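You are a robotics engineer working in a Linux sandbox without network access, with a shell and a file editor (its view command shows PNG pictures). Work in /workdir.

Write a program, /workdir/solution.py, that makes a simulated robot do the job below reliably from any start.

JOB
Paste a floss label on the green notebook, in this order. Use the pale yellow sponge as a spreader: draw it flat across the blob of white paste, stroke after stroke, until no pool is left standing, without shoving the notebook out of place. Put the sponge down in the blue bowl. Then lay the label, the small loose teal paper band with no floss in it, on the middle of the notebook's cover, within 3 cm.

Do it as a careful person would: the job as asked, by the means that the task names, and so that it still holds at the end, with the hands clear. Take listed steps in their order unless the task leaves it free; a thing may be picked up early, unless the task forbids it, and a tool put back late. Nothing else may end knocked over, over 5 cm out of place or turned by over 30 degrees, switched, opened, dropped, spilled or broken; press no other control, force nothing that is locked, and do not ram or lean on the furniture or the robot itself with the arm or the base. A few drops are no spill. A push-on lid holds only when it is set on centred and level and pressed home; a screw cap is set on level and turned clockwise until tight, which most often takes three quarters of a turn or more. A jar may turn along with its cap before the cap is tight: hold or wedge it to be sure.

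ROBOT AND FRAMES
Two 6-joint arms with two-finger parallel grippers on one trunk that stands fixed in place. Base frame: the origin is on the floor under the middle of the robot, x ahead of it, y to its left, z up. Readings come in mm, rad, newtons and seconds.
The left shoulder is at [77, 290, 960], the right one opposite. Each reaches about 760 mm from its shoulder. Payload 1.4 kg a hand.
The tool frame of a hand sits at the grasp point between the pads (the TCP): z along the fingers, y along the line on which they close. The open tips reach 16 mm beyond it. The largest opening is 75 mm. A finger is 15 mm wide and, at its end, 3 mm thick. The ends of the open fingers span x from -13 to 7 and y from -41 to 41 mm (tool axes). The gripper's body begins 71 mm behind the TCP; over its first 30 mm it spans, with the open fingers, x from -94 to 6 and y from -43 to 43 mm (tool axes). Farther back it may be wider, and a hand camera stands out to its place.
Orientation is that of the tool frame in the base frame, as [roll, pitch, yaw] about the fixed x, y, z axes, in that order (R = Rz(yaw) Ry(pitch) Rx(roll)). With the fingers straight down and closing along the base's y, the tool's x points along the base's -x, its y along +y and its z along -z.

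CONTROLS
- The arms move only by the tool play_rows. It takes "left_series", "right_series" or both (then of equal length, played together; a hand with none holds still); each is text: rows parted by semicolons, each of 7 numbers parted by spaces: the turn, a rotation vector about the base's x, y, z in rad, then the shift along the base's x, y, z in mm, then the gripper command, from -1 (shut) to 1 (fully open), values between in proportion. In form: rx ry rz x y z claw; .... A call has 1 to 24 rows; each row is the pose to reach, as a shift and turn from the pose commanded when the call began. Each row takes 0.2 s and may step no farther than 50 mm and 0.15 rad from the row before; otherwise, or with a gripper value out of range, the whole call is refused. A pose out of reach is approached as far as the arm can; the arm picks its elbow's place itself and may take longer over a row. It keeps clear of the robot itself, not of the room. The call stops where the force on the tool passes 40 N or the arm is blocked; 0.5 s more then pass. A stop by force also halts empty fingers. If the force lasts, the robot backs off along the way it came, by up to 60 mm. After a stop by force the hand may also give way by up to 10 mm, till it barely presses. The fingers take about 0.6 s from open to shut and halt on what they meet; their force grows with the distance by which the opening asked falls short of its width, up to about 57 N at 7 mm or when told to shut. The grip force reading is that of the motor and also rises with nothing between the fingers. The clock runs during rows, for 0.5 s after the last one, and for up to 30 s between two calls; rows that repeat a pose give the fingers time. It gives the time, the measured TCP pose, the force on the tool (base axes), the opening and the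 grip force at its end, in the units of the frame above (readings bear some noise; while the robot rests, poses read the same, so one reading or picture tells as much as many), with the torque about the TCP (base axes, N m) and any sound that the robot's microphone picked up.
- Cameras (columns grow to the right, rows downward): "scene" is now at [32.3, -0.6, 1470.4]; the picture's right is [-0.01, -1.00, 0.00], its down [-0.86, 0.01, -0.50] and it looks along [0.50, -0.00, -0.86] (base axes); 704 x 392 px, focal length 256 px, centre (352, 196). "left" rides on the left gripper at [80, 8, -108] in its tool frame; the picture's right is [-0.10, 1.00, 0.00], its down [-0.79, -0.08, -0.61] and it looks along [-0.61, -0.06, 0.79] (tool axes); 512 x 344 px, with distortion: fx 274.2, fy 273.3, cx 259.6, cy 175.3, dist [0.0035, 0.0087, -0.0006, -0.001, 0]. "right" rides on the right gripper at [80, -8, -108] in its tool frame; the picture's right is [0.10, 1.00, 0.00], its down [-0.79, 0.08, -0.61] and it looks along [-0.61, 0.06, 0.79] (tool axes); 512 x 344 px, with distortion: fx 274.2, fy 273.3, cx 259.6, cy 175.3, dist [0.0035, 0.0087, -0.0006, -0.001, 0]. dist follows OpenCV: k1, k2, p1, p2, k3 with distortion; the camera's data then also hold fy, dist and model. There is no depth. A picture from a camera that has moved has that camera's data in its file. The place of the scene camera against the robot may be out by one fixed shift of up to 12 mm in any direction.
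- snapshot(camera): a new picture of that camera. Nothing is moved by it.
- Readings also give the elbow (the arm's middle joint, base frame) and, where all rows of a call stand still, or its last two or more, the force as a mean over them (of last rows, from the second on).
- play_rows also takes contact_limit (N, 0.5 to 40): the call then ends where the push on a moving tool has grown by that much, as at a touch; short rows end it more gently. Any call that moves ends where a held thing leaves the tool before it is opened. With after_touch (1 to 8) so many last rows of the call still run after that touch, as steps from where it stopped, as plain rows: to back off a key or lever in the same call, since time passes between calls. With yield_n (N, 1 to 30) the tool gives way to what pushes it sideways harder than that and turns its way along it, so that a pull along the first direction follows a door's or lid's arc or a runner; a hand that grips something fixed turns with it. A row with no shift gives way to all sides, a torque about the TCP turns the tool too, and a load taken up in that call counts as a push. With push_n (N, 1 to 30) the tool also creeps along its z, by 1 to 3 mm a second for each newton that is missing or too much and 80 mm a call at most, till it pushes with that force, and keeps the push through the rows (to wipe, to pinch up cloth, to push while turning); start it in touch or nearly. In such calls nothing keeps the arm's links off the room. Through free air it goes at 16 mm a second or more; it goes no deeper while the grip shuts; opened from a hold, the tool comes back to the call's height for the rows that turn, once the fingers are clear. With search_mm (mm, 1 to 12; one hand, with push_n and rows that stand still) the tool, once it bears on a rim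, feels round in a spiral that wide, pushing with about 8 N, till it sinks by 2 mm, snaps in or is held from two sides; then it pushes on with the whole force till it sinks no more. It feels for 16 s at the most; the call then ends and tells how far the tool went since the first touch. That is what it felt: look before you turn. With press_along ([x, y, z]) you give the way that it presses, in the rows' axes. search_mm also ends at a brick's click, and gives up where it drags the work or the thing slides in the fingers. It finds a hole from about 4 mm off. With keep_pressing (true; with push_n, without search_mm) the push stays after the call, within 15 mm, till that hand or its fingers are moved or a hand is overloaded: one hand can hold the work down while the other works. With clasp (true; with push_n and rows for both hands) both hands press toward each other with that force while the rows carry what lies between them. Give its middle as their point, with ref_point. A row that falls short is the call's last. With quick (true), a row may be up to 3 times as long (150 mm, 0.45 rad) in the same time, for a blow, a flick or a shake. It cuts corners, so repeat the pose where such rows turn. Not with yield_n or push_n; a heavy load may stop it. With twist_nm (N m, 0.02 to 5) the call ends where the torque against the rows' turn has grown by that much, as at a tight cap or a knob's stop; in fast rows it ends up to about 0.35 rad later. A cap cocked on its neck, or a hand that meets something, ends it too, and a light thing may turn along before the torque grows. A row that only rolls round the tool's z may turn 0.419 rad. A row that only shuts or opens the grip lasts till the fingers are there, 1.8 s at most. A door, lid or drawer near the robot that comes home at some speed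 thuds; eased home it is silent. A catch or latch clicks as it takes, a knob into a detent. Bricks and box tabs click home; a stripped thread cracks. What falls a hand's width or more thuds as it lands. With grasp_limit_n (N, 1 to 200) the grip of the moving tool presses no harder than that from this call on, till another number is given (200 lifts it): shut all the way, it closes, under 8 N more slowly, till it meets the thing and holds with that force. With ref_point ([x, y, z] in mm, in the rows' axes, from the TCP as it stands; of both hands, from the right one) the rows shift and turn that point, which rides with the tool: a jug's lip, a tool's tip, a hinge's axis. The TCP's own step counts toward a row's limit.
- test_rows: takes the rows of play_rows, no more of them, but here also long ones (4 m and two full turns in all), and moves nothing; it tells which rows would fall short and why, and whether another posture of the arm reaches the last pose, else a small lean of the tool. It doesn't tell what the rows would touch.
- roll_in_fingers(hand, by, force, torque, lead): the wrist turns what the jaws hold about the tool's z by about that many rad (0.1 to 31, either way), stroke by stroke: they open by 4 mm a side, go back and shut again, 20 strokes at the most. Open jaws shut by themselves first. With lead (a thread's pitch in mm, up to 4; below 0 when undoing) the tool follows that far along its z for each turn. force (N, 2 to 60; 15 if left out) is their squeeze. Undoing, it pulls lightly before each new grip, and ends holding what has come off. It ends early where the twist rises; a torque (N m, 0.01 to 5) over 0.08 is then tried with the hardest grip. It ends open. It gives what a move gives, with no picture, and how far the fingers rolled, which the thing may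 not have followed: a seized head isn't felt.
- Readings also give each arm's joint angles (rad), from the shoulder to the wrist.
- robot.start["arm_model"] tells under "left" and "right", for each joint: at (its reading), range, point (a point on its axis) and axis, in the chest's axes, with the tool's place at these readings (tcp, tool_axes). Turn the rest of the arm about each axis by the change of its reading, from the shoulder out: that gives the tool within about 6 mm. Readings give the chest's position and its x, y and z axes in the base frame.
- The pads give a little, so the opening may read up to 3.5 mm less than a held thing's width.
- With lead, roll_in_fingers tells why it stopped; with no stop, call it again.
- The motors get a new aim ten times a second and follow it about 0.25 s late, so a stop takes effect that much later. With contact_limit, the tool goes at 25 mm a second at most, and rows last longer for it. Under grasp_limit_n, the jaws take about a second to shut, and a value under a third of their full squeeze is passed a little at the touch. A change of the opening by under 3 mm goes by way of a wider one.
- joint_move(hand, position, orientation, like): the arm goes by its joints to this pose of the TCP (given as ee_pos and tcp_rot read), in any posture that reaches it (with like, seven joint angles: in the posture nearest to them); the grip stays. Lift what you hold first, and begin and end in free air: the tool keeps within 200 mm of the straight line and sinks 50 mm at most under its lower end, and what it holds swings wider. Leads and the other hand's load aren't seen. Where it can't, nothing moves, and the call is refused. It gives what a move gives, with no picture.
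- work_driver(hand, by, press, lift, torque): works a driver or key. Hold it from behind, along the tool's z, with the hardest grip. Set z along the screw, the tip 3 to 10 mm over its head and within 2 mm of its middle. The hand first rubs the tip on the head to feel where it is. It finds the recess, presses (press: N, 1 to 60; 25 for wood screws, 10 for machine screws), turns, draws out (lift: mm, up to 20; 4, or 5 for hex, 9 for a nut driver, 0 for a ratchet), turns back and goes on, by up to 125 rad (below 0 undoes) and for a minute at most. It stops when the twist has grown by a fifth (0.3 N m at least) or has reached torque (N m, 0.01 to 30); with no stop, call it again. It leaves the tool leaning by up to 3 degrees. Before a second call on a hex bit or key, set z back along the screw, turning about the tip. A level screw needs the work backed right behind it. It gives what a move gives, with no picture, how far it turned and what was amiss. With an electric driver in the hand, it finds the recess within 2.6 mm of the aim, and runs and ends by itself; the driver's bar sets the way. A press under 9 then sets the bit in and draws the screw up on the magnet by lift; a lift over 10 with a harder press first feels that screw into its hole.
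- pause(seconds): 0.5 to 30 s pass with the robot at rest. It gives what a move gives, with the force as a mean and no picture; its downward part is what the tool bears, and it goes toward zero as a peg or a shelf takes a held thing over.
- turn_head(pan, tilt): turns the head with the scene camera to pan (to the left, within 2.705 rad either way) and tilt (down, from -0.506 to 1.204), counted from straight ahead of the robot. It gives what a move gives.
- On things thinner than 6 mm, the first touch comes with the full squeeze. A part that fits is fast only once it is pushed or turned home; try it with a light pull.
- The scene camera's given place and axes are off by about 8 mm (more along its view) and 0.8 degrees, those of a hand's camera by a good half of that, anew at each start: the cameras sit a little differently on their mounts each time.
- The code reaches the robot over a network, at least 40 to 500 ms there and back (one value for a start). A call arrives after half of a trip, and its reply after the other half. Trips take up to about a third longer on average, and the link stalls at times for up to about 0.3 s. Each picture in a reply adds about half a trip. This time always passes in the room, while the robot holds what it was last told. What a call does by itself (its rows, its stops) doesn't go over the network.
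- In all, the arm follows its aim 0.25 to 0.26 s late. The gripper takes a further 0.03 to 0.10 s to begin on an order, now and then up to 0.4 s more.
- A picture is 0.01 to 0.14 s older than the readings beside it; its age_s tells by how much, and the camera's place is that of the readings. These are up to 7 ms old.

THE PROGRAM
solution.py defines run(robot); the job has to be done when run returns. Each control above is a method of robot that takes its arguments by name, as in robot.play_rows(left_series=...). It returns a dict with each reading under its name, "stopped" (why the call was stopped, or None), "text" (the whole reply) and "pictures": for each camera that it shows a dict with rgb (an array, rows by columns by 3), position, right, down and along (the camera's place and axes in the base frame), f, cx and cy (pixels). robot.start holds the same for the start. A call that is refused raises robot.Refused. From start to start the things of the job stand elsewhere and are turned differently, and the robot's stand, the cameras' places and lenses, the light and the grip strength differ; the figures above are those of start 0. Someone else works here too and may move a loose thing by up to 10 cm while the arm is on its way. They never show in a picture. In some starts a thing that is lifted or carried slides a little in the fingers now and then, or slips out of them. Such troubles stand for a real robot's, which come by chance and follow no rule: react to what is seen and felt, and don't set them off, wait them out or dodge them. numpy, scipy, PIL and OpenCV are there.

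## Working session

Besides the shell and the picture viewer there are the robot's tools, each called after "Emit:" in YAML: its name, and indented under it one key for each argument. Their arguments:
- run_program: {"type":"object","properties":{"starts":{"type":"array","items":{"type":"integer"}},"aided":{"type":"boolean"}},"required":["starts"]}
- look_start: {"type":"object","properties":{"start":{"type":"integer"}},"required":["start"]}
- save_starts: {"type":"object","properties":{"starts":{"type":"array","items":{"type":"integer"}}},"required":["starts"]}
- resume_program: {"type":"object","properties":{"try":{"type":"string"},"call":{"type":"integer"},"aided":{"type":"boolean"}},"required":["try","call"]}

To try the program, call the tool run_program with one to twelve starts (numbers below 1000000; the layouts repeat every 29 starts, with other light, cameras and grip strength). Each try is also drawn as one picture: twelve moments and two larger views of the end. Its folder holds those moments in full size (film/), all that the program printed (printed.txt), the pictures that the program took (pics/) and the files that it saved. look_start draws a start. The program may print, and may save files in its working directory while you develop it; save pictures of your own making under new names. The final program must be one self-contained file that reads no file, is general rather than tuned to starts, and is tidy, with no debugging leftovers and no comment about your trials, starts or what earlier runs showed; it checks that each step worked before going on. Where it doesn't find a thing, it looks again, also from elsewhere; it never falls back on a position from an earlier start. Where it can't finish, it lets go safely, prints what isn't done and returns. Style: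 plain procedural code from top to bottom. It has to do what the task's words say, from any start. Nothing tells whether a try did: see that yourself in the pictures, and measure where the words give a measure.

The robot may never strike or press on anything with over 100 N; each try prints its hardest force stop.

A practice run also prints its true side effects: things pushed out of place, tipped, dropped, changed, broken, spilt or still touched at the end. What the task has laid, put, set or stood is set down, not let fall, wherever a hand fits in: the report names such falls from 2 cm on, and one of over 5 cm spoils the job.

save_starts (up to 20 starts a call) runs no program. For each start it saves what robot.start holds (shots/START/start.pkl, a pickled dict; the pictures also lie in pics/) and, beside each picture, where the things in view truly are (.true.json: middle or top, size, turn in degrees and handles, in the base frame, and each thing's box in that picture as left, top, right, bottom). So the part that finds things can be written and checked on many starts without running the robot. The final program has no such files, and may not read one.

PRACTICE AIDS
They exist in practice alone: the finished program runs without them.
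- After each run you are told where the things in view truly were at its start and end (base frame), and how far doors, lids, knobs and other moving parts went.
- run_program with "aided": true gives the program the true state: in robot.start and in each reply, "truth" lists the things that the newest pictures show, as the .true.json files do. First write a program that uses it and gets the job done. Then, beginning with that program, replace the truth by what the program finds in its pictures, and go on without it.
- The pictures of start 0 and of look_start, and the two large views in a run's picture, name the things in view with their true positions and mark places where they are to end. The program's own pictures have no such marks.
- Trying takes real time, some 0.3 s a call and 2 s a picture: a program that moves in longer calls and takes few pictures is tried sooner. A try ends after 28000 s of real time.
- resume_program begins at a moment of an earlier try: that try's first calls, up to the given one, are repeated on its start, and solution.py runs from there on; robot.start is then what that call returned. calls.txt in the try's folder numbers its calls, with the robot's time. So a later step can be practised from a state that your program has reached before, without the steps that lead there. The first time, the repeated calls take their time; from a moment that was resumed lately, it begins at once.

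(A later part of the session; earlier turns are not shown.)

```bash
cd /workdir; ls; ls dev; cat dev/main.py
```

```text
__pycache__
dev
pics
runs
shots
solution.py
start0
tab.py
am1.py
data.py
e1.py
e2.py
e3.py
e4.py
e5.py
kin.py
lib0.py
lib1.py
lm.py
main.py
mk.sh
mont.py
o.sh
t1.py
t10.py
t2.py
t3.py
t4.py
t5.py
t6.py
t7.py
t8.py
t9.py
v1.py
vis0.py
wrap.py
"""Spread the paste on the notebook with the sponge, put the sponge in the bowl, lay the label on the cover.

Lengths are in mm and angles in rad, in the base frame. A thing's pose is x, y, z of the middle of its
underside, its yaw and two tilts. A hand is steered by the point between its fingertips, by its heading
(the way its camera faces) and by its lean (how far the fingers point that way from straight down).
"""
import cv2
import numpy as np
from scipy import ndimage
from scipy.optimize import least_squares
from scipy.spatial.transform import Rotation

TABLE = 760.0
SIZES = {"sponge": (70, 47, 28), "label": (26, 12, 5), "notebook": (210, 148, 12), "bowl": (152, 152, 56)}
OPENING = {"sponge": 75, "label": 44}
RELEASE = {"sponge": 62, "label": 30}
SQUEEZE = {"sponge": 5, "label": 6}
TIP_HEIGHT = {"sponge": 12, "label": 0}
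TIP = np.array([6.0, 0.0, 16.0])
CAMERA = np.array([80.0, 0.0, -108.0])
FLIP = np.diag([-1.0, 1.0, -1.0])
UP = np.array([0.0, 0.0, 1.0])
JOINTS = [0, 1, 3, 4, 5, 6]
HEAD_POSES = ((0.0, 1.0), (0.4, 0.9), (-0.4, 0.9), (0.0, 1.2))
STROKE = 44
CARRY = 35

now = {}
claw = {}
places = {}
loads = {}
camera_shifts = {}


# Geometry

def turn(rotation_vector):
    return cv2.Rodrigues(np.asarray(rotation_vector, float))[0]


def wrap(angle, period=2 * np.pi):
    return (angle + period / 2) % period - period / 2


def ahead(heading):
    return np.array([np.cos(heading), np.sin(heading), 0.0])


def apart(a, b):
    return np.hypot(a[0] - b[0], a[1] - b[1])


def attitude(heading, lean, roll=0.0):
    return Rotation.from_euler("ZYX", [heading, -lean, roll]).as_matrix() @ FLIP


def placed(points, pose):
    return points @ (turn([pose[4], pose[5], 0]) @ turn([0, 0, pose[3]])).T + pose[:3]


# The arms

def tool_axes(hand):
    return Rotation.from_euler("xyz", now[hand + "_tcp_rot"]).as_matrix()


def tool_angles(hand):
    heading, pitch, roll = Rotation.from_matrix(tool_axes(hand) @ FLIP).as_euler("ZYX")
    return heading, -pitch, roll


def tip(hand):
    return now[hand + "_ee_pos"] + tool_axes(hand) @ TIP


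def pivot(hand):
    return np.add(now["arm_model"][hand]["point"][0], now["chest position"]) * [1, 1, 0]


def bearing(hand, point):
    return np.arctan2(point[1] - pivot(hand)[1], point[0] - pivot(hand)[0])


def forward_kinematics(hand, joints):
    model = now["arm_model"][hand]
    rotation, shift = np.eye(3), np.array(now["chest position"], float)
    axes, points = [], []
    for i in JOINTS:
        axis, point = np.array(model["axis"][i]), np.array(model["point"][i])
        axes.append(rotation @ axis)
        points.append(rotation @ point + shift)
        step = turn(axis * (joints[i] - model["at"][i]))
        shift, rotation = shift + rotation @ (point - step @ point), rotation @ step
    tcp = rotation @ model["tcp"] + shift
    jacobian = np.vstack([np.cross(axes, tcp - np.array(points)).T, np.transpose(axes)])
    return tcp, rotation @ np.transpose(model["tool_axes"]), jacobian


def reachable(hand, point, heading, lean):
    """Whether the fingertips get there with every joint short of its stop and the elbow still bent."""
    low, high = np.transpose(now["arm_model"][hand]["range"]) + [[0.08], [-0.08]]
    low[3] = 0.4
    axes = attitude(heading, lean)
    weights = np.array([1, 1, 1, 300, 300, 300])
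    joints = np.array([bearing(hand, point), 0.7, 0, 1.4, 0.9, 1.57, -wrap(heading - bearing(hand, point))])
    for _ in range(30):
        joints = np.clip(joints, low, high)
        tcp, tool, jacobian = forward_kinematics(hand, joints)
        error = np.r_[point - axes @ TIP - tcp, Rotation.from_matrix(axes @ tool.T).as_rotvec()] * weights
        if np.linalg.norm(error) < 0.5:
            return True
        jacobian = jacobian * weights[:, None]
        step = np.linalg.solve(jacobian.T @ jacobian + 100 * np.eye(6), jacobian.T @ error)
        joints[JOINTS] += step * min(1, 0.5 / np.abs(step).max())
    return False


def least_lean(hand, point, lean):
    """The least lean, from the given one on, with which the hand reaches a point while it faces outward."""
    while lean < 0.85:
        if reachable(hand, point + 8 * ahead(bearing(hand, point)), bearing(hand, point), lean):
            return lean
        lean += 0.035
    raise RuntimeError("a place is out of reach")


def play(robot, hand, steps, **options):
    rows = ";".join(" ".join(f"{value:.4f}" for value in [*step, claw[hand]]) for step in steps)
    now.update(robot.play_rows(**{hand + "_series": rows}, **options))
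    if hand in loads and now[hand + "_finger_gap"] < 2:
        raise RuntimeError(f"the {loads.pop(hand)['kind']} slipped out of the fingers")


def nudge(robot, hand, shift):
    play(robot, hand, [[0, 0, 0, *(np.array(shift) * part)] for part in (0.5, 1)])


def set_gap(robot, hand, gap, **options):
    claw[hand] = gap / 37.5 - 1
    play(robot, hand, [[0] * 6] * 3, **options)


def glide(robot, hand, goal, heading, lean):
    """One move round the shoulder, with reach, height and attitude changing evenly."""
    here, angles = tip(hand), tool_angles(hand)
    start = np.array([bearing(hand, here), apart(here, pivot(hand)), here[2],
                      wrap(angles[0] - bearing(hand, here)), angles[1], angles[2]])
    end = np.array([bearing(hand, goal), apart(goal, pivot(hand)), goal[2],
                    wrap(heading - bearing(hand, goal)), lean, 0])
    change = end - start
    swing = abs(change[0] + change[3]) + abs(change[4]) + abs(change[5])
    count = int(max(np.linalg.norm(goal - here) / 25, swing / 0.12)) + 1
    poses = []
    for way, reach, height, twist, tilt, roll in np.linspace(start, end, count + 1):
        axes = attitude(way + twist, tilt, roll)
        poses.append((pivot(hand) + reach * ahead(way) + height * UP - axes @ TIP, axes))
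    for first in range(0, count, 24):
        base, base_axes = poses[first]
        play(robot, hand, [[*Rotation.from_matrix(axes @ base_axes.T).as_rotvec(), *(tcp - base)]
                           for tcp, axes in poses[first + 1:first + 25]])
        if now["stopped"]:
            break


def go(robot, hand, goal, heading, lean, within=5):
    """Glide, and again by what the soft joints fall short."""
    for _ in range(3):
        glide(robot, hand, goal, heading, lean)
        if np.linalg.norm(tip(hand) - goal) < within:
            return
    if np.linalg.norm(tip(hand) - goal) > within + 20:
        raise RuntimeError(f"the {hand} hand did not get where it was sent")


def rise(robot, hand, height):
    """Straight up to a height, or back along the fingers where the arm does not reach that."""
    heading, lean, _ = tool_angles(hand)
    gain = height - tip(hand)[2]
    if gain > 0:
        goal = tip(hand) + gain * UP
        if not reachable(hand, goal, heading, lean):
            goal -= gain * np.tan(lean) * ahead(heading)
        go(robot, hand, goal, heading, lean, within=8)


def park(robot, hand):
    side = 1 if hand == "left" else -1
    goal = np.array([245.0, 480 * side, 995])
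    if np.linalg.norm(tip(hand) - goal) > 40:
        rise(robot, hand, TABLE + 95)
        go(robot, hand, goal, 0.5 * side, 0, within=30)


def touch_down(robot, hand, spot, heading, lean):
    """Sink onto a spot in short steps until the hand no longer follows; returns the fingertips' height."""
    go(robot, hand, spot - 16 * attitude(heading, lean)[:, 2], heading, lean, within=7)
    heights = [tip(hand)[2]]
    while len(heights) < 20 and heights[-1] > spot[2] - 25:
        nudge(robot, hand, [*(0.5 * (spot - tip(hand))[:2]), -5])
        heights.append(tip(hand)[2])
        steps = 2 if heights[-1] < spot[2] + 9 else 4
        if len(heights) > steps + 1 and heights[-1 - steps] - heights[-1] < 1.8 * steps:
            return heights[-1]
    raise RuntimeError(f"the {hand} hand felt nothing under it")


# Seeing

def sight_lines(view, pixels):
    flat = cv2.undistortPoints(np.asarray(pixels, float).reshape(-1, 1, 2), view["K"], view["dist"])[:, 0]
    lines = np.c_[flat, np.ones(len(flat))] @ view["axes"].T
    return lines / np.linalg.norm(lines, axis=1, keepdims=True)


def on_plane(view, pixels, z):
    lines = sight_lines(view, pixels)
    return view["eye"] + lines * ((z - view["eye"][2]) / np.minimum(lines[:, 2:], -1e-3))


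def project(view, points):
    local = (points - view["eye"]) @ view["axes"]
    local[:, 2] = np.maximum(local[:, 2], np.hypot(local[:, 0], local[:, 1]) / 3 + 1)
    return cv2.projectPoints(local, np.zeros(3), np.zeros(3), view["K"], view["dist"])[0][:, 0]


def make_view(picture):
    """A picture's camera and its colour masks. Colours count relative to the bare table, so the light drops out."""
    left, _, right = np.linalg.svd(np.transpose([picture["right"], picture["down"], picture["along"]]))
    view = {"axes": left @ right, "eye": np.array(picture["position"], float),
            "dist": np.array(picture.get("dist", np.zeros(5)), float),
            "K": np.array([[picture["f"], 0, picture["cx"]],
                           [0, picture.get("fy", picture["f"]), picture["cy"]], [0, 0, 1.0]])}
    rgb = picture["rgb"]
    log = np.log(cv2.GaussianBlur(rgb.astype(np.float32), (0, 0), 0.7) + 8)
    tones = np.dstack([log[..., 1] - log[..., 0], log[..., 1] - log[..., 2], log.mean(2)])
    rows, cols = np.mgrid[2:rgb.shape[0]:4, 2:rgb.shape[1]:4].reshape(2, -1)
    ground, sample = on_plane(view, np.c_[cols, rows], TABLE), tones[rows, cols]
    bare = (np.abs(ground[:, 0] - 505) < 255) & (np.abs(ground[:, 1]) < 600) & (rgb[rows, cols].max(1) < 252)
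    bare &= (np.abs(sample[:, 0]) < 0.16) & (np.abs(sample[:, 1] - 0.13) < 0.18)
    if bare.sum() < 50:
        bare[:] = True
    bare &= sample[:, 2] > np.percentile(sample[bare, 2], 95) - 0.4
    green, yellow, light = np.moveaxis(tones - np.median(sample[bare], 0), 2, 0)
    view["sponge"] = ((yellow + green > 0.06) & (yellow - green > 0.04) & (yellow + 0.06 * light > 0.065)
                      & (green < 0.16) & (light > -1.3))
    view["notebook"] = (green > 0.14) & (yellow > 0.3 * green) & (yellow < 1.5 * green) & (light > -1.9)
    view["bowl"] = (green - yellow > 0.19) & (yellow < -0.08) & (green > 0.08) & (green < 0.36) & (light > -1.1)
    view["label"] = (green > 0.22) & (yellow < 0.2 * green) & (yellow > -0.5 * green)
    view["white"] = (np.abs(green) < 0.11) & (yellow < 0.07) & (light > -0.9)
    view["dark"] = (light < -1.15) & (np.abs(green) < 0.2) & (yellow < 0.12)
    return view


def locate_camera(view, hand):
    """Note how far a hand's camera sits off its given place, going by where it shows the two open fingertips."""
    axes = tool_axes(hand)
    tips = tip(hand) + np.outer([-1, 1], axes[:, 1]) * (now[hand + "_finger_gap"] / 2 + 1.5)
    patches = ndimage.label(view["dark"])[0]
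    gripper = np.argwhere(view["dark"] & np.isin(patches, patches[-20]))[:, ::-1]
    found = []
    for expected in project(view, tips):
        finger = gripper[np.all(np.abs(gripper - expected) < 40, axis=1)]
        if len(finger) < 20:
            return
        found.append(finger[finger[:, 1] <= finger[:, 1].min() + 2].mean(0) - [0, 1.5])
    fit = least_squares(lambda shift: np.r_[(project(view, tips - axes @ shift) - found).ravel(), shift / 4], np.zeros(3))
    if np.abs(fit.fun[:4]).max() < 3 and np.linalg.norm(fit.x) < 20:
        camera_shifts.setdefault(hand, []).append(fit.x)


def look(robot, camera, fingers_free=False):
    view = make_view(robot.snapshot(camera=camera)["pictures"][camera])
    if fingers_free:
        locate_camera(view, camera)
    if camera in camera_shifts:
        view["eye"] += tool_axes(camera) @ np.median(camera_shifts[camera], axis=0)
    return view


def body_of(kind):
    """The corners of what shows in a thing's colour: the bowl's rim, the notebook's cover, or else a box."""
    length, width, height = SIZES[kind]
    if kind == "bowl":
        return np.array([length / 2 * ahead(angle) + height * UP for angle in np.arange(40) * np.pi / 20])
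    levels = (height,) if kind == "notebook" else (0, height)
    return np.array([[x * length / 2, y * width / 2, z] for x in (-1, 1) for y in (-1, 1) for z in levels])


def beyond_outline(view, corners, lines):
    """By how many pixels each line of sight passes outside a convex body (below zero: inside)."""
    spokes = corners - view["eye"]
    flat = spokes[:, :2] / np.minimum(spokes[:, 2:], -1)
    ring = spokes[cv2.convexHull(flat.astype(np.float32), returnPoints=False)[:, 0]]
    normals = np.cross(ring, np.roll(ring, -1, axis=0))
    normals /= np.linalg.norm(normals, axis=1, keepdims=True) + 1e-9
    normals *= -np.sign(normals @ spokes.mean(0))[:, None]
    return (lines @ normals.T).max(1) * view["K"][0, 0]


def fit_body(view, kind, patch, guesses, slack):
    """The pose whose outline runs along a patch's edge, and how well the two then cover each other (0 to 1)."""
    body = body_of(kind)
    hidden = view["dark"] if kind == "sponge" else view["dark"] | view["sponge"]
    edge = np.vstack(cv2.findContours(patch.astype(np.uint8), cv2.RETR_EXTERNAL, cv2.CHAIN_APPROX_NONE)[0])[:, 0]
    edge = edge[::1 + len(edge) // 200]
    lines = sight_lines(view, edge)
    cut_off = ndimage.binary_dilation(hidden, iterations=3, border_value=1)[edge[:, 1], edge[:, 0]]

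    def misfit(values):
        pose, bleed = values[:6], values[6]
        gap = beyond_outline(view, placed(body, pose), lines) - bleed
        gap = np.where(cut_off, np.maximum(gap, 0), gap)
        gap = np.sign(gap) * np.sqrt(64 * np.log1p(gap ** 2 / 4) / len(gap))
        return np.r_[gap, (pose[2] - guesses[0][2]) / slack, pose[4:] / 0.04, bleed]

    fits = [least_squares(misfit, [*guess, 0, 0, 0], x_scale=[3, 3, 3, 0.1, 0.03, 0.03, 1], max_nfev=40, ftol=1e-3)
            for guess in guesses]
    best = min(fits, key=lambda fit: fit.cost).x
    rows, cols = np.mgrid[:patch.shape[0], :patch.shape[1]].reshape(2, -1)[:, ::1 if kind == "label" else 5]
    inside = beyond_outline(view, placed(body, best), sight_lines(view, np.c_[cols, rows])) < best[6] + 0.5
    shown = ndimage.binary_fill_holes(patch)[rows, cols]
    return best[:6], (inside & shown).sum() / max(1, (shown | (inside & ~hidden[rows, cols])).sum())


def lies_loose(view, patch):
    """Whether a patch has the table, the cover or the fingers round it, and so is no part of something else."""
    ring = ndimage.binary_dilation(patch, iterations=7) & ~ndimage.binary_dilation(patch, iterations=3)
    return (view["white"] | view["notebook"] | view["dark"])[ring].mean() > 0.55


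def find(view, kind, near=None, slack=10):
    """The pose of a thing in a view, or None. With near, only round about that pose and near its height."""
    mask = ndimage.binary_opening(view[kind], np.ones((2, 2)))
    patches = ndimage.label(mask | ndimage.binary_closing(mask, iterations=2))[0]
    length, _, height = SIZES[kind]
    level = TABLE if near is None else near[2]
    best, best_match = None, 0.45
    for index in 1 + np.argsort(-np.bincount(patches.ravel())[1:])[:40]:
        patch = patches == index
        points = on_plane(view, np.argwhere(patch)[:, ::-1], level + 0.8 * height)
        x, y, _ = np.median(points, axis=0)
        _, span, angle = cv2.minAreaRect(points[:, :2].astype(np.float32))
        if not (220 < x < 690 and abs(y) < 580 and 0.4 * length < max(span) < 2 * length + 60):
            continue
        if (near is not None and apart((x, y), near) > 170) or (kind == "label" and not lies_loose(view, patch)):
            continue
        guesses = [[x, y, level, yaw] for yaw in np.radians(angle + np.array([0, 45, 90, 135]))]
        pose, match = fit_body(view, kind, patch, guesses[:1] if kind == "bowl" else guesses, slack)
        if match > best_match:
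            best, best_match = pose, match
    return best


def survey(robot, kinds):
    """With both arms out of the way, turn the head until one picture shows all these things."""
    for hand in ("left", "right"):
        park(robot, hand)
    for pan, tilt in HEAD_POSES:
        now.update(robot.turn_head(pan=pan, tilt=tilt))
        view = look(robot, "scene")
        seen = {kind: find(view, kind) for kind in kinds}
        missing = [kind for kind in kinds if seen[kind] is None]
        if not missing:
            places.update(seen)
            for kind in kinds:
                if kind in OPENING and on_cover(places[kind]):
                    places[kind][2] = cover_middle()[2]
                    sight(robot, view, kind, slack=2)
            return
    raise RuntimeError("cannot find the " + " or the ".join(missing))


def sight(robot, view, kind, slack=10):
    """Renew a thing's place from a hand's view, or by the head if it has gone from there; returns how far it moved."""
    before = places[kind]
    pose = find(view, kind, before, slack)
    if pose is None:
        pose = find(look(robot, "scene"), kind, before)
        if pose is None or apart(pose, before) < 35:
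            raise RuntimeError(f"lost sight of the {kind}")
    places[kind] = pose
    return apart(pose, before)


def find_pool(view):
    """The middle of the white paste that stands on the cover, or None. Lettering is too thin to count."""
    x, y = np.mgrid[-60:61, -60:61]
    points = placed(np.dstack([x, y, np.full(x.shape, SIZES["notebook"][2])]).reshape(-1, 3), places["notebook"])
    pixels = project(view, points)
    white = ndimage.map_coordinates(view["white"], pixels.T[::-1], order=0).reshape(x.shape) & (np.hypot(x, y) < 60)
    pool = ndimage.binary_opening(white, np.ones((7, 7))) | (white & (np.hypot(x, y) < 30))
    return points[pool.ravel()].mean(0) if pool.sum() > 12 else None


# Picking up and setting down

def on_cover(pose):
    along, across, _ = turn([0, 0, -places["notebook"][3]]) @ (pose[:3] - places["notebook"][:3])
    return abs(along) < SIZES["notebook"][0] / 2 and abs(across) < SIZES["notebook"][1] / 2


def grip_spot(kind, heading):
    return places[kind][:3] - 3 * ahead(heading)


def grip_attitude(hand, kind, lean):
    """A heading along the thing and a lean near the wished one, within reach and with the camera clear of the bowl."""
    pose = places[kind]
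    options = [(abs(skew) + abs(tilt - lean) + 0.1 * abs(wrap(heading - tool_angles(hand)[0])), heading, tilt)
               for skew in np.radians([0, 10, -10, 20, -20, 30, -30, 40, -40])
               for heading in (pose[3] + skew, pose[3] + skew + np.pi)
               for tilt in (min(lean, 0.63), *np.radians([8, 14, 20, 26, 31, 36]))]
    for _, heading, tilt in sorted(options):
        spot, axes = grip_spot(kind, heading), attitude(heading, tilt)
        camera = spot + axes @ (CAMERA - TIP)
        if apart(camera, places["bowl"]) < 115 and camera[2] < spot[2] + SIZES["bowl"][2] + 32:
            continue
        if all(reachable(hand, spot - back * axes[:, 2], heading, tilt) for back in (-5, 60)):
            return heading, tilt
    raise RuntimeError(f"the {kind} is out of reach")


def straddle(robot, hand, kind, lean):
    """Bring the open fingertips down on both sides of a thing; returns the height at which they touch."""
    claw[hand] = OPENING[kind] / 37.5 - 1
    close, slack = False, 10
    for _ in range(10):
        heading, tilt = grip_attitude(hand, kind, lean)
        spot, fingers = grip_spot(kind, heading), attitude(heading, tilt)[:, 2]
        backs = [SIZES[kind][2] + 30] if close else [110, 85, 60]
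        back = next((b for b in backs if reachable(hand, spot - b * fingers, heading, tilt)), backs[-1])
        go(robot, hand, spot - back * fingers, heading, tilt, within=6 if close else 15)
        yaw = places[kind][3]
        moved = sight(robot, look(robot, hand, fingers_free=not close), kind, slack)
        steady = moved < 10 and abs(wrap(places[kind][3] - yaw, np.pi)) < 0.2
        if not (close and steady):
            close = moved < 35
            if not close:
                rise(robot, hand, TABLE + 90)
            continue
        level = touch_down(robot, hand, grip_spot(kind, heading), heading, tilt)
        if level < places[kind][2] + 16:
            places[kind][2], slack = level, 2
            sight(robot, look(robot, hand), kind, slack)
            along, across, _ = turn([0, 0, -heading]) @ (grip_spot(kind, heading) - tip(hand))
            if abs(along) < SIZES[kind][0] / 12 + 3.5 and abs(across) < 11:
                return level
        rise(robot, hand, level + SIZES[kind][2] + 25)
    raise RuntimeError(f"could not get the fingers round the {kind}")


def pick_up(robot, hand, kind, lean):
    level = straddle(robot, hand, kind, lean)
    nudge(robot, hand, 9 * UP)
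    for _ in range(10):
        if tip(hand)[2] > level + TIP_HEIGHT[kind] - 5:
            break
        nudge(robot, hand, 4 * UP)
    origin = (tip(hand), *tool_angles(hand)[:2])
    set_gap(robot, hand, 0, grasp_limit_n=SQUEEZE[kind])
    set_gap(robot, hand, 0)
    if not 0.25 < now[hand + "_finger_gap"] / SIZES[kind][1] < 1.7:
        set_gap(robot, hand, OPENING[kind])
        raise RuntimeError(f"the fingers did not close on the {kind}")
    loads[hand] = {"kind": kind, "origin": origin, "lean": origin[2]}
    rise(robot, hand, origin[0][2] + CARRY + 8)


def set_down(robot, hand, spot, heading, lean):
    """Lower the load until it rests, take the push off, open, and lift the fingers clear."""
    level = touch_down(robot, hand, spot, heading, lean)
    nudge(robot, hand, 10 * UP)
    kind = loads.pop(hand)["kind"]
    set_gap(robot, hand, RELEASE[kind])
    rise(robot, hand, level + SIZES[kind][2] + 35)


def withdraw(robot):
    """Put back whatever the hands hold and take them out of the way."""
    for hand in ("left", "right"):
        try:
            if hand in loads:
                spot, heading, lean = loads[hand]["origin"]
                rise(robot, hand, spot[2] + CARRY)
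                go(robot, hand, np.r_[spot[:2], tip(hand)[2]], heading, lean)
                set_down(robot, hand, spot, heading, lean)
            park(robot, hand)
        except (RuntimeError, robot.Refused) as trouble:
            print("While clearing the hands:", trouble)


# The job

def cover_middle():
    return places["notebook"][:3] + SIZES["notebook"][2] * UP


def hover_at_cover(robot, hand, aside):
    """Hold the load low over the cover, to one side of its middle, until two looks agree on where that is."""
    for _ in range(5):
        middle = cover_middle()
        goal = middle + aside * ahead(bearing(hand, middle) + np.pi / 2)
        goal[2] += CARRY + TIP_HEIGHT[loads[hand]["kind"]]
        lean = least_lean(hand, goal, loads[hand]["lean"])
        go(robot, hand, goal, bearing(hand, goal), lean, within=8)
        view = look(robot, hand)
        if sight(robot, view, "notebook") < 12:
            return view
    raise RuntimeError("the notebook's place stays unsure")


def sponge_offset(view, hand):
    """From the fingertips to the middle of the held sponge's underside: along the heading, across it and up."""
    usual = np.array([3.0, 0, -TIP_HEIGHT["sponge"]])
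    pose = find(view, "sponge", tip(hand) + usual[2] * UP)
    if pose is None or apart(pose, tip(hand)) > 30:
        return usual
    return turn([0, 0, -tool_angles(hand)[0]]) @ (pose[:3] - tip(hand))


def stroke(robot, hand, way):
    """Swing the arm level about its shoulder until the fingertips lie on the given bearing."""
    for _ in range(3):
        spoke = now[hand + "_ee_pos"] - pivot(hand)
        angle = way - bearing(hand, tip(hand))
        length = abs(angle) * np.hypot(*spoke[:2])
        if length < 8:
            return
        count = min(24, int(length / 10) + 1)
        play(robot, hand, [[0, 0, part, *(turn([0, 0, part]) @ spoke - spoke)]
                           for part in angle * np.arange(1, count + 1) / count])


def fetch_sponge(robot):
    cover = cover_middle() + (CARRY + TIP_HEIGHT["sponge"]) * UP
    pick_up(robot, "right", "sponge", least_lean("right", cover, 0.35))


def spread_paste(robot):
    hand = "right"
    survey(robot, ("notebook", "sponge", "bowl"))
    fetch_sponge(robot)
    rounds = 0
    for _ in range(6):
        view = hover_at_cover(robot, hand, -70)
        pool = find_pool(view)
        if pool is None and rounds:
            return
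        target = cover_middle() if pool is None else pool
        target = target - turn([0, 0, bearing(hand, target)]) @ sponge_offset(view, hand)
        way, reach = bearing(hand, target), apart(target, pivot(hand))
        ends = (way + STROKE / reach, way - STROKE / reach)
        spot = pivot(hand) + reach * ahead(ends[1]) + target[2] * UP
        level = touch_down(robot, hand, spot, ends[1], least_lean(hand, spot, loads[hand]["lean"]))
        if sight(robot, look(robot, hand), "notebook") < 15:
            if rounds:
                nudge(robot, hand, -5 * UP)
            for end in ends * 2:
                stroke(robot, hand, end)
            rounds += 1
        rise(robot, hand, level + CARRY)
    raise RuntimeError("a pool of paste is still standing")


def sponge_in_bowl(robot):
    survey(robot, ("notebook", "sponge", "bowl"))
    return apart(places["sponge"], places["bowl"]) < 45


def stow_sponge(robot):
    hand = "right"
    if hand not in loads:
        if sponge_in_bowl(robot):
            return
        fetch_sponge(robot)
    height = TABLE + SIZES["bowl"][2] + TIP_HEIGHT["sponge"] + 25
    rise(robot, hand, height)
    aside = 80
    for _ in range(6):
        bowl = places["bowl"]
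        goal = np.r_[bowl[:2], height] + aside * ahead(bearing(hand, bowl) + np.pi / 2)
        lean = least_lean(hand, goal, min(loads[hand]["lean"], 0.5))
        go(robot, hand, goal, bearing(hand, goal), lean, within=8)
        view = look(robot, hand)
        if sight(robot, view, "bowl") < 15 and aside == 0:
            break
        aside = 0
    else:
        raise RuntimeError("the bowl's place stays unsure")
    heading = bearing(hand, places["bowl"])
    floor = places["bowl"][:3] + 7 * UP
    set_down(robot, hand, floor - turn([0, 0, heading]) @ sponge_offset(view, hand), heading, lean)
    if not sponge_in_bowl(robot):
        raise RuntimeError("the sponge does not lie in the bowl")


def label_on_middle(robot):
    survey(robot, ("notebook", "label"))
    return apart(places["label"], places["notebook"]) < 22


def lay_label(robot):
    if label_on_middle(robot):
        return
    hand = "left" if places["label"][1] > -60 else "right"
    pick_up(robot, hand, "label", least_lean(hand, cover_middle() + CARRY * UP, 0.3))
    hover_at_cover(robot, hand, 0)
    heading = bearing(hand, cover_middle())
    spot = cover_middle() - 3 * ahead(heading)
    set_down(robot, hand, spot, heading, least_lean(hand, spot, loads[hand]["lean"]))
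    if not label_on_middle(robot):
        raise RuntimeError("the label does not lie on the middle of the cover")


def run(robot):
    for memory in (now, places, loads, camera_shifts):
        memory.clear()
    now.update(robot.start)
    claw.update(left=1.0, right=1.0)
    steps = [("spread the paste", spread_paste), ("put the sponge in the bowl", stow_sponge),
             ("lay the label on the cover", lay_label)]
    for index, (name, step) in enumerate(steps):
        for _ in range(5):
            try:
                step(robot)
                break
            except (RuntimeError, robot.Refused) as trouble:
                print(f"Trying to {name}: {trouble}")
                withdraw(robot)
        else:
            print("Not done:", "; ".join(name for name, _ in steps[index:]))
            return
    print(f"Done: the label lies {apart(places['label'], places['notebook']):.0f} mm from the middle of the cover.")
```

```bash
cd /workdir; cat dev/wrap.py; cat dev/mk.sh; cat dev/o.sh; cat dev/lm.py; cat dev/data.py; cat dev/t10.py; cat dev/t9.py
```

```text
# ---- development logging ----
import pickle, sys, traceback
np.set_printoptions(suppress=True, linewidth=200, precision=1)
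LOG = []
OUT = open('out.txt', 'w', buffering=1)
TRUE = {}
NAMES = {'sponge': 'dabbing sponge', 'label': 'empty skein band', 'notebook': 'pattern notebook', 'bowl': 'water bowl'}
def say(*a): print(*a, file=OUT)
class Spy:
    def __init__(s, r): s.r = r; s.start = r.start; s.Refused = r.Refused; LOG.append(('start', dict(r.start)))
    def __getattr__(s, name):
        def call(**kw):
            who = '<'.join(f.name for f in traceback.extract_stack()[-2:-7:-1] if f.name not in ('play', 'run', '_run', 'w', 'glide', '<module>'))[:40]
            r = getattr(s.r, name)(**kw)
            LOG.append((who, dict(r, state={k: v for k, v in now.items() if k not in ('pictures', 'truth', 'text')}, shifts={k: list(v) for k, v in camera_shifts.items()}, places={k: v.copy() for k, v in places.items()}) if name == 'snapshot' else dict(r)))
            for t in r.get('truth') or []:
                if 'centre' in t: TRUE[t['name']] = t
            if name == 'play_rows':
                h = 'left' if 'left_series' in kw else 'right'
                R = Rotation.from_euler('xyz', r[h + '_tcp_rot']).as_matrix()
                say(f"{len(LOG)-1:3} t{r['t']:.0f} {h[0]} {who:32}", r[h + '_ee_pos'] + R @ TIP, np.degrees(Rotation.from_matrix(R @ FLIP).as_euler('ZYX')).round(), 'Fz', r[h + '_wrist_force'][2], 'g', r[h + '_finger_gap'], r[h + '_gripper_force'], r['stopped'] or '')
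            else: say(f"{len(LOG)-1:3} {name} {kw} {who}")
            return r
        return call
def spy(name, show):
    f = globals()[name]
    def w(*a, **k):
        r = f(*a, **k); say('      ', name, show(a, r)); return r
    globals()[name] = w
def _pose(a, r):
    t = TRUE.get(NAMES[a[1]])
    return f"{a[1]} {None if r is None else np.r_[r[:3], np.degrees(r[3:])]} m {np.round(_M, 2).tolist()}" + (f" true {t['centre']} {t.get('yaw')}" if t else '') + (_M.clear() or '')
_M = []
_fit = fit_body
def fit_body(*a):
    r = _fit(*a); _M.append(r[1]); return r
spy('find', _pose); spy('find_pool', lambda a, r: r); spy('sponge_offset', lambda a, r: r)
spy('locate_camera', lambda a, r: np.array(camera_shifts.get(a[1], [])).round(1).tolist()); spy('grip_attitude', lambda a, r: np.degrees(r))
_run = run
def run(robot):
    try: _run(Spy(robot))
    finally: pickle.dump(LOG, open('log.pkl', 'wb'))
cd /workdir; cat dev/main.py dev/wrap.py > solution.py; python -m py_compile solution.py
cut -c1-150 /workdir/runs/$1/out.txt | sed 's/touch_down/td/g; s/spread_paste/sp/g; s/straddle/st/; s/<fetch_sponge[<a-z_]*//; s/hover_at_cover/hov/; s/  */ /g; s/snapshot {.camera.: /snap /'
import sys; sys.path.insert(0,'/workdir/dev')
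from data import *
from PIL import Image, ImageDraw
# usage: lm.py runpat cams first last cols [crop] [scale]
pat,cam=sys.argv[1:3]; a=sys.argv[3:]
f=list(logs(pat,cam.split(',')))
f=f[int(a[0]):(int(a[1]) or None)]
cols=int(a[2])
crop=tuple(map(int,a[3].split(','))) if len(a)>3 and a[3]!='-' else None
k=float(a[4]) if len(a)>4 else 1
ims=[]
for x in f:
    im=Image.fromarray(x[2]['rgb'])
    if crop: im=im.crop(crop)
    im=im.resize((int(im.width*k),int(im.height*k)),Image.BICUBIC)
    ImageDraw.Draw(im).text((3,3),x[0],fill=(255,0,0)); ims.append(im)
w=max(i.width for i in ims); h=max(i.height for i in ims)
W=Image.new('RGB',(w*cols,h*((len(ims)+cols-1)//cols)))
for i,im in enumerate(ims): W.paste(im,(w*(i%cols),h*(i//cols)))
W.save('/workdir/pics/h.png'); print(len(ims),W.size)
import pickle,json,glob,numpy as np
def shots(cams=('scene','left','right')):
    for s in range(29):
        d=pickle.load(open(f'/workdir/shots/{s}/start.pkl','rb'))
        T={}
        for c in ['scene','left','right']:
            for t in json.load(open(f'/workdir/shots/{s}/pics/000_{c}.true.json'))['things']:
                if 'centre' in t: T[t['name']]=t
        for c in cams:
            B={t['name']:t.get('box') for t in json.load(open(f'/workdir/shots/{s}/pics/000_{c}.true.json'))['things'] if 'centre' in t}
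            yield f's{s}',c,d['pictures'][c],T,d,B
def logs(pat='*',cams=('scene','left','right')):
    for f in sorted(glob.glob(f'/workdir/runs/{pat}/log.pkl')):
        L=pickle.load(open(f,'rb')); T={}; st={}
        for i,(tag,r) in enumerate(L):
            if 't' in r: st=r
            B={}
            for t in r.get('truth') or []:
                if 'centre' in t: T[t['name']]=t; B[t['name']]=1
            if i==0: continue
            for c,p in r.get('pictures',{}).items():
                if c in cams: yield f.split('/')[-2]+f':{i}',c,p,dict(T),st,B
import sys,glob,pickle; sys.path.insert(0,'dev')
from main import *
np.set_printoptions(suppress=True,linewidth=200,precision=2)
for f in sorted(glob.glob(f'runs/{sys.argv[1]}/log.pkl')):
    L=pickle.load(open(f,'rb')); print(f)
    for i,(tag,r) in enumerate(L):
        if 'state' not in r: continue
        c=list(r['pictures'])[0]
        if c=='scene': continue
        now.update(r['state'])
        if not 3<now[c+'_finger_gap']<(40 if c=='right' else 20): continue
        n='dabbing sponge' if c=='right' else 'empty skein band'
        t=[x for x in r['truth'] if x['name']==n]
        if t:
            d=turn([0,0,-tool_angles(c)[0]])@(t[0]['centre']-tip(c))
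            print('  ',i,c[0],'tip',tip(c).round(),'true-read',d.round(),'q',now[c+'_joint angles'][1:5],'age',r['pictures'][c].get('age_s'))
import sys,time; sys.path.insert(0,'dev')
import main as m
from main import *
from data import *
from t7 import yaw_of,N
np.set_printoptions(suppress=True,linewidth=200,precision=1)
t0=time.time()
for name,c,pic,T,st,B in shots(('scene',)):
    now.update(st); o=f'{name:4}'
    for k,n in N.items():
        if n in T: places[k]=np.r_[T[n]['centre'][:2],760,np.radians(yaw_of(T[n],k)),0,0]
    for h,k,l in (('right','sponge',.35),('left','label',.3)):
        if N[k] not in T: continue
        L=least_lean(h,cover_middle()+(CARRY+TIP_HEIGHT[k])*UP,l)
        try:
            hd,t=grip_attitude(h,k,L); o+=f' | {k} want {np.degrees(L):.0f} got {np.degrees(t):.0f} skew {np.degrees(wrap(hd-places[k][3],np.pi)):.0f} rel {np.degrees(wrap(hd-bearing(h,places[k]))):.0f}'
        except RuntimeError as e: o+=str(e)
    o+=f" | bowl {np.degrees(least_lean('right',places['bowl'][:3]+93*UP,0)):.0f}"
    for h in ('left','right'):
        camera_shifts.clear(); locate_camera(make_view(st['pictures'][h]),h); o+=f' {camera_shifts.get(h,[None])[0]}'
    print(o)
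print(time.time()-t0)
```

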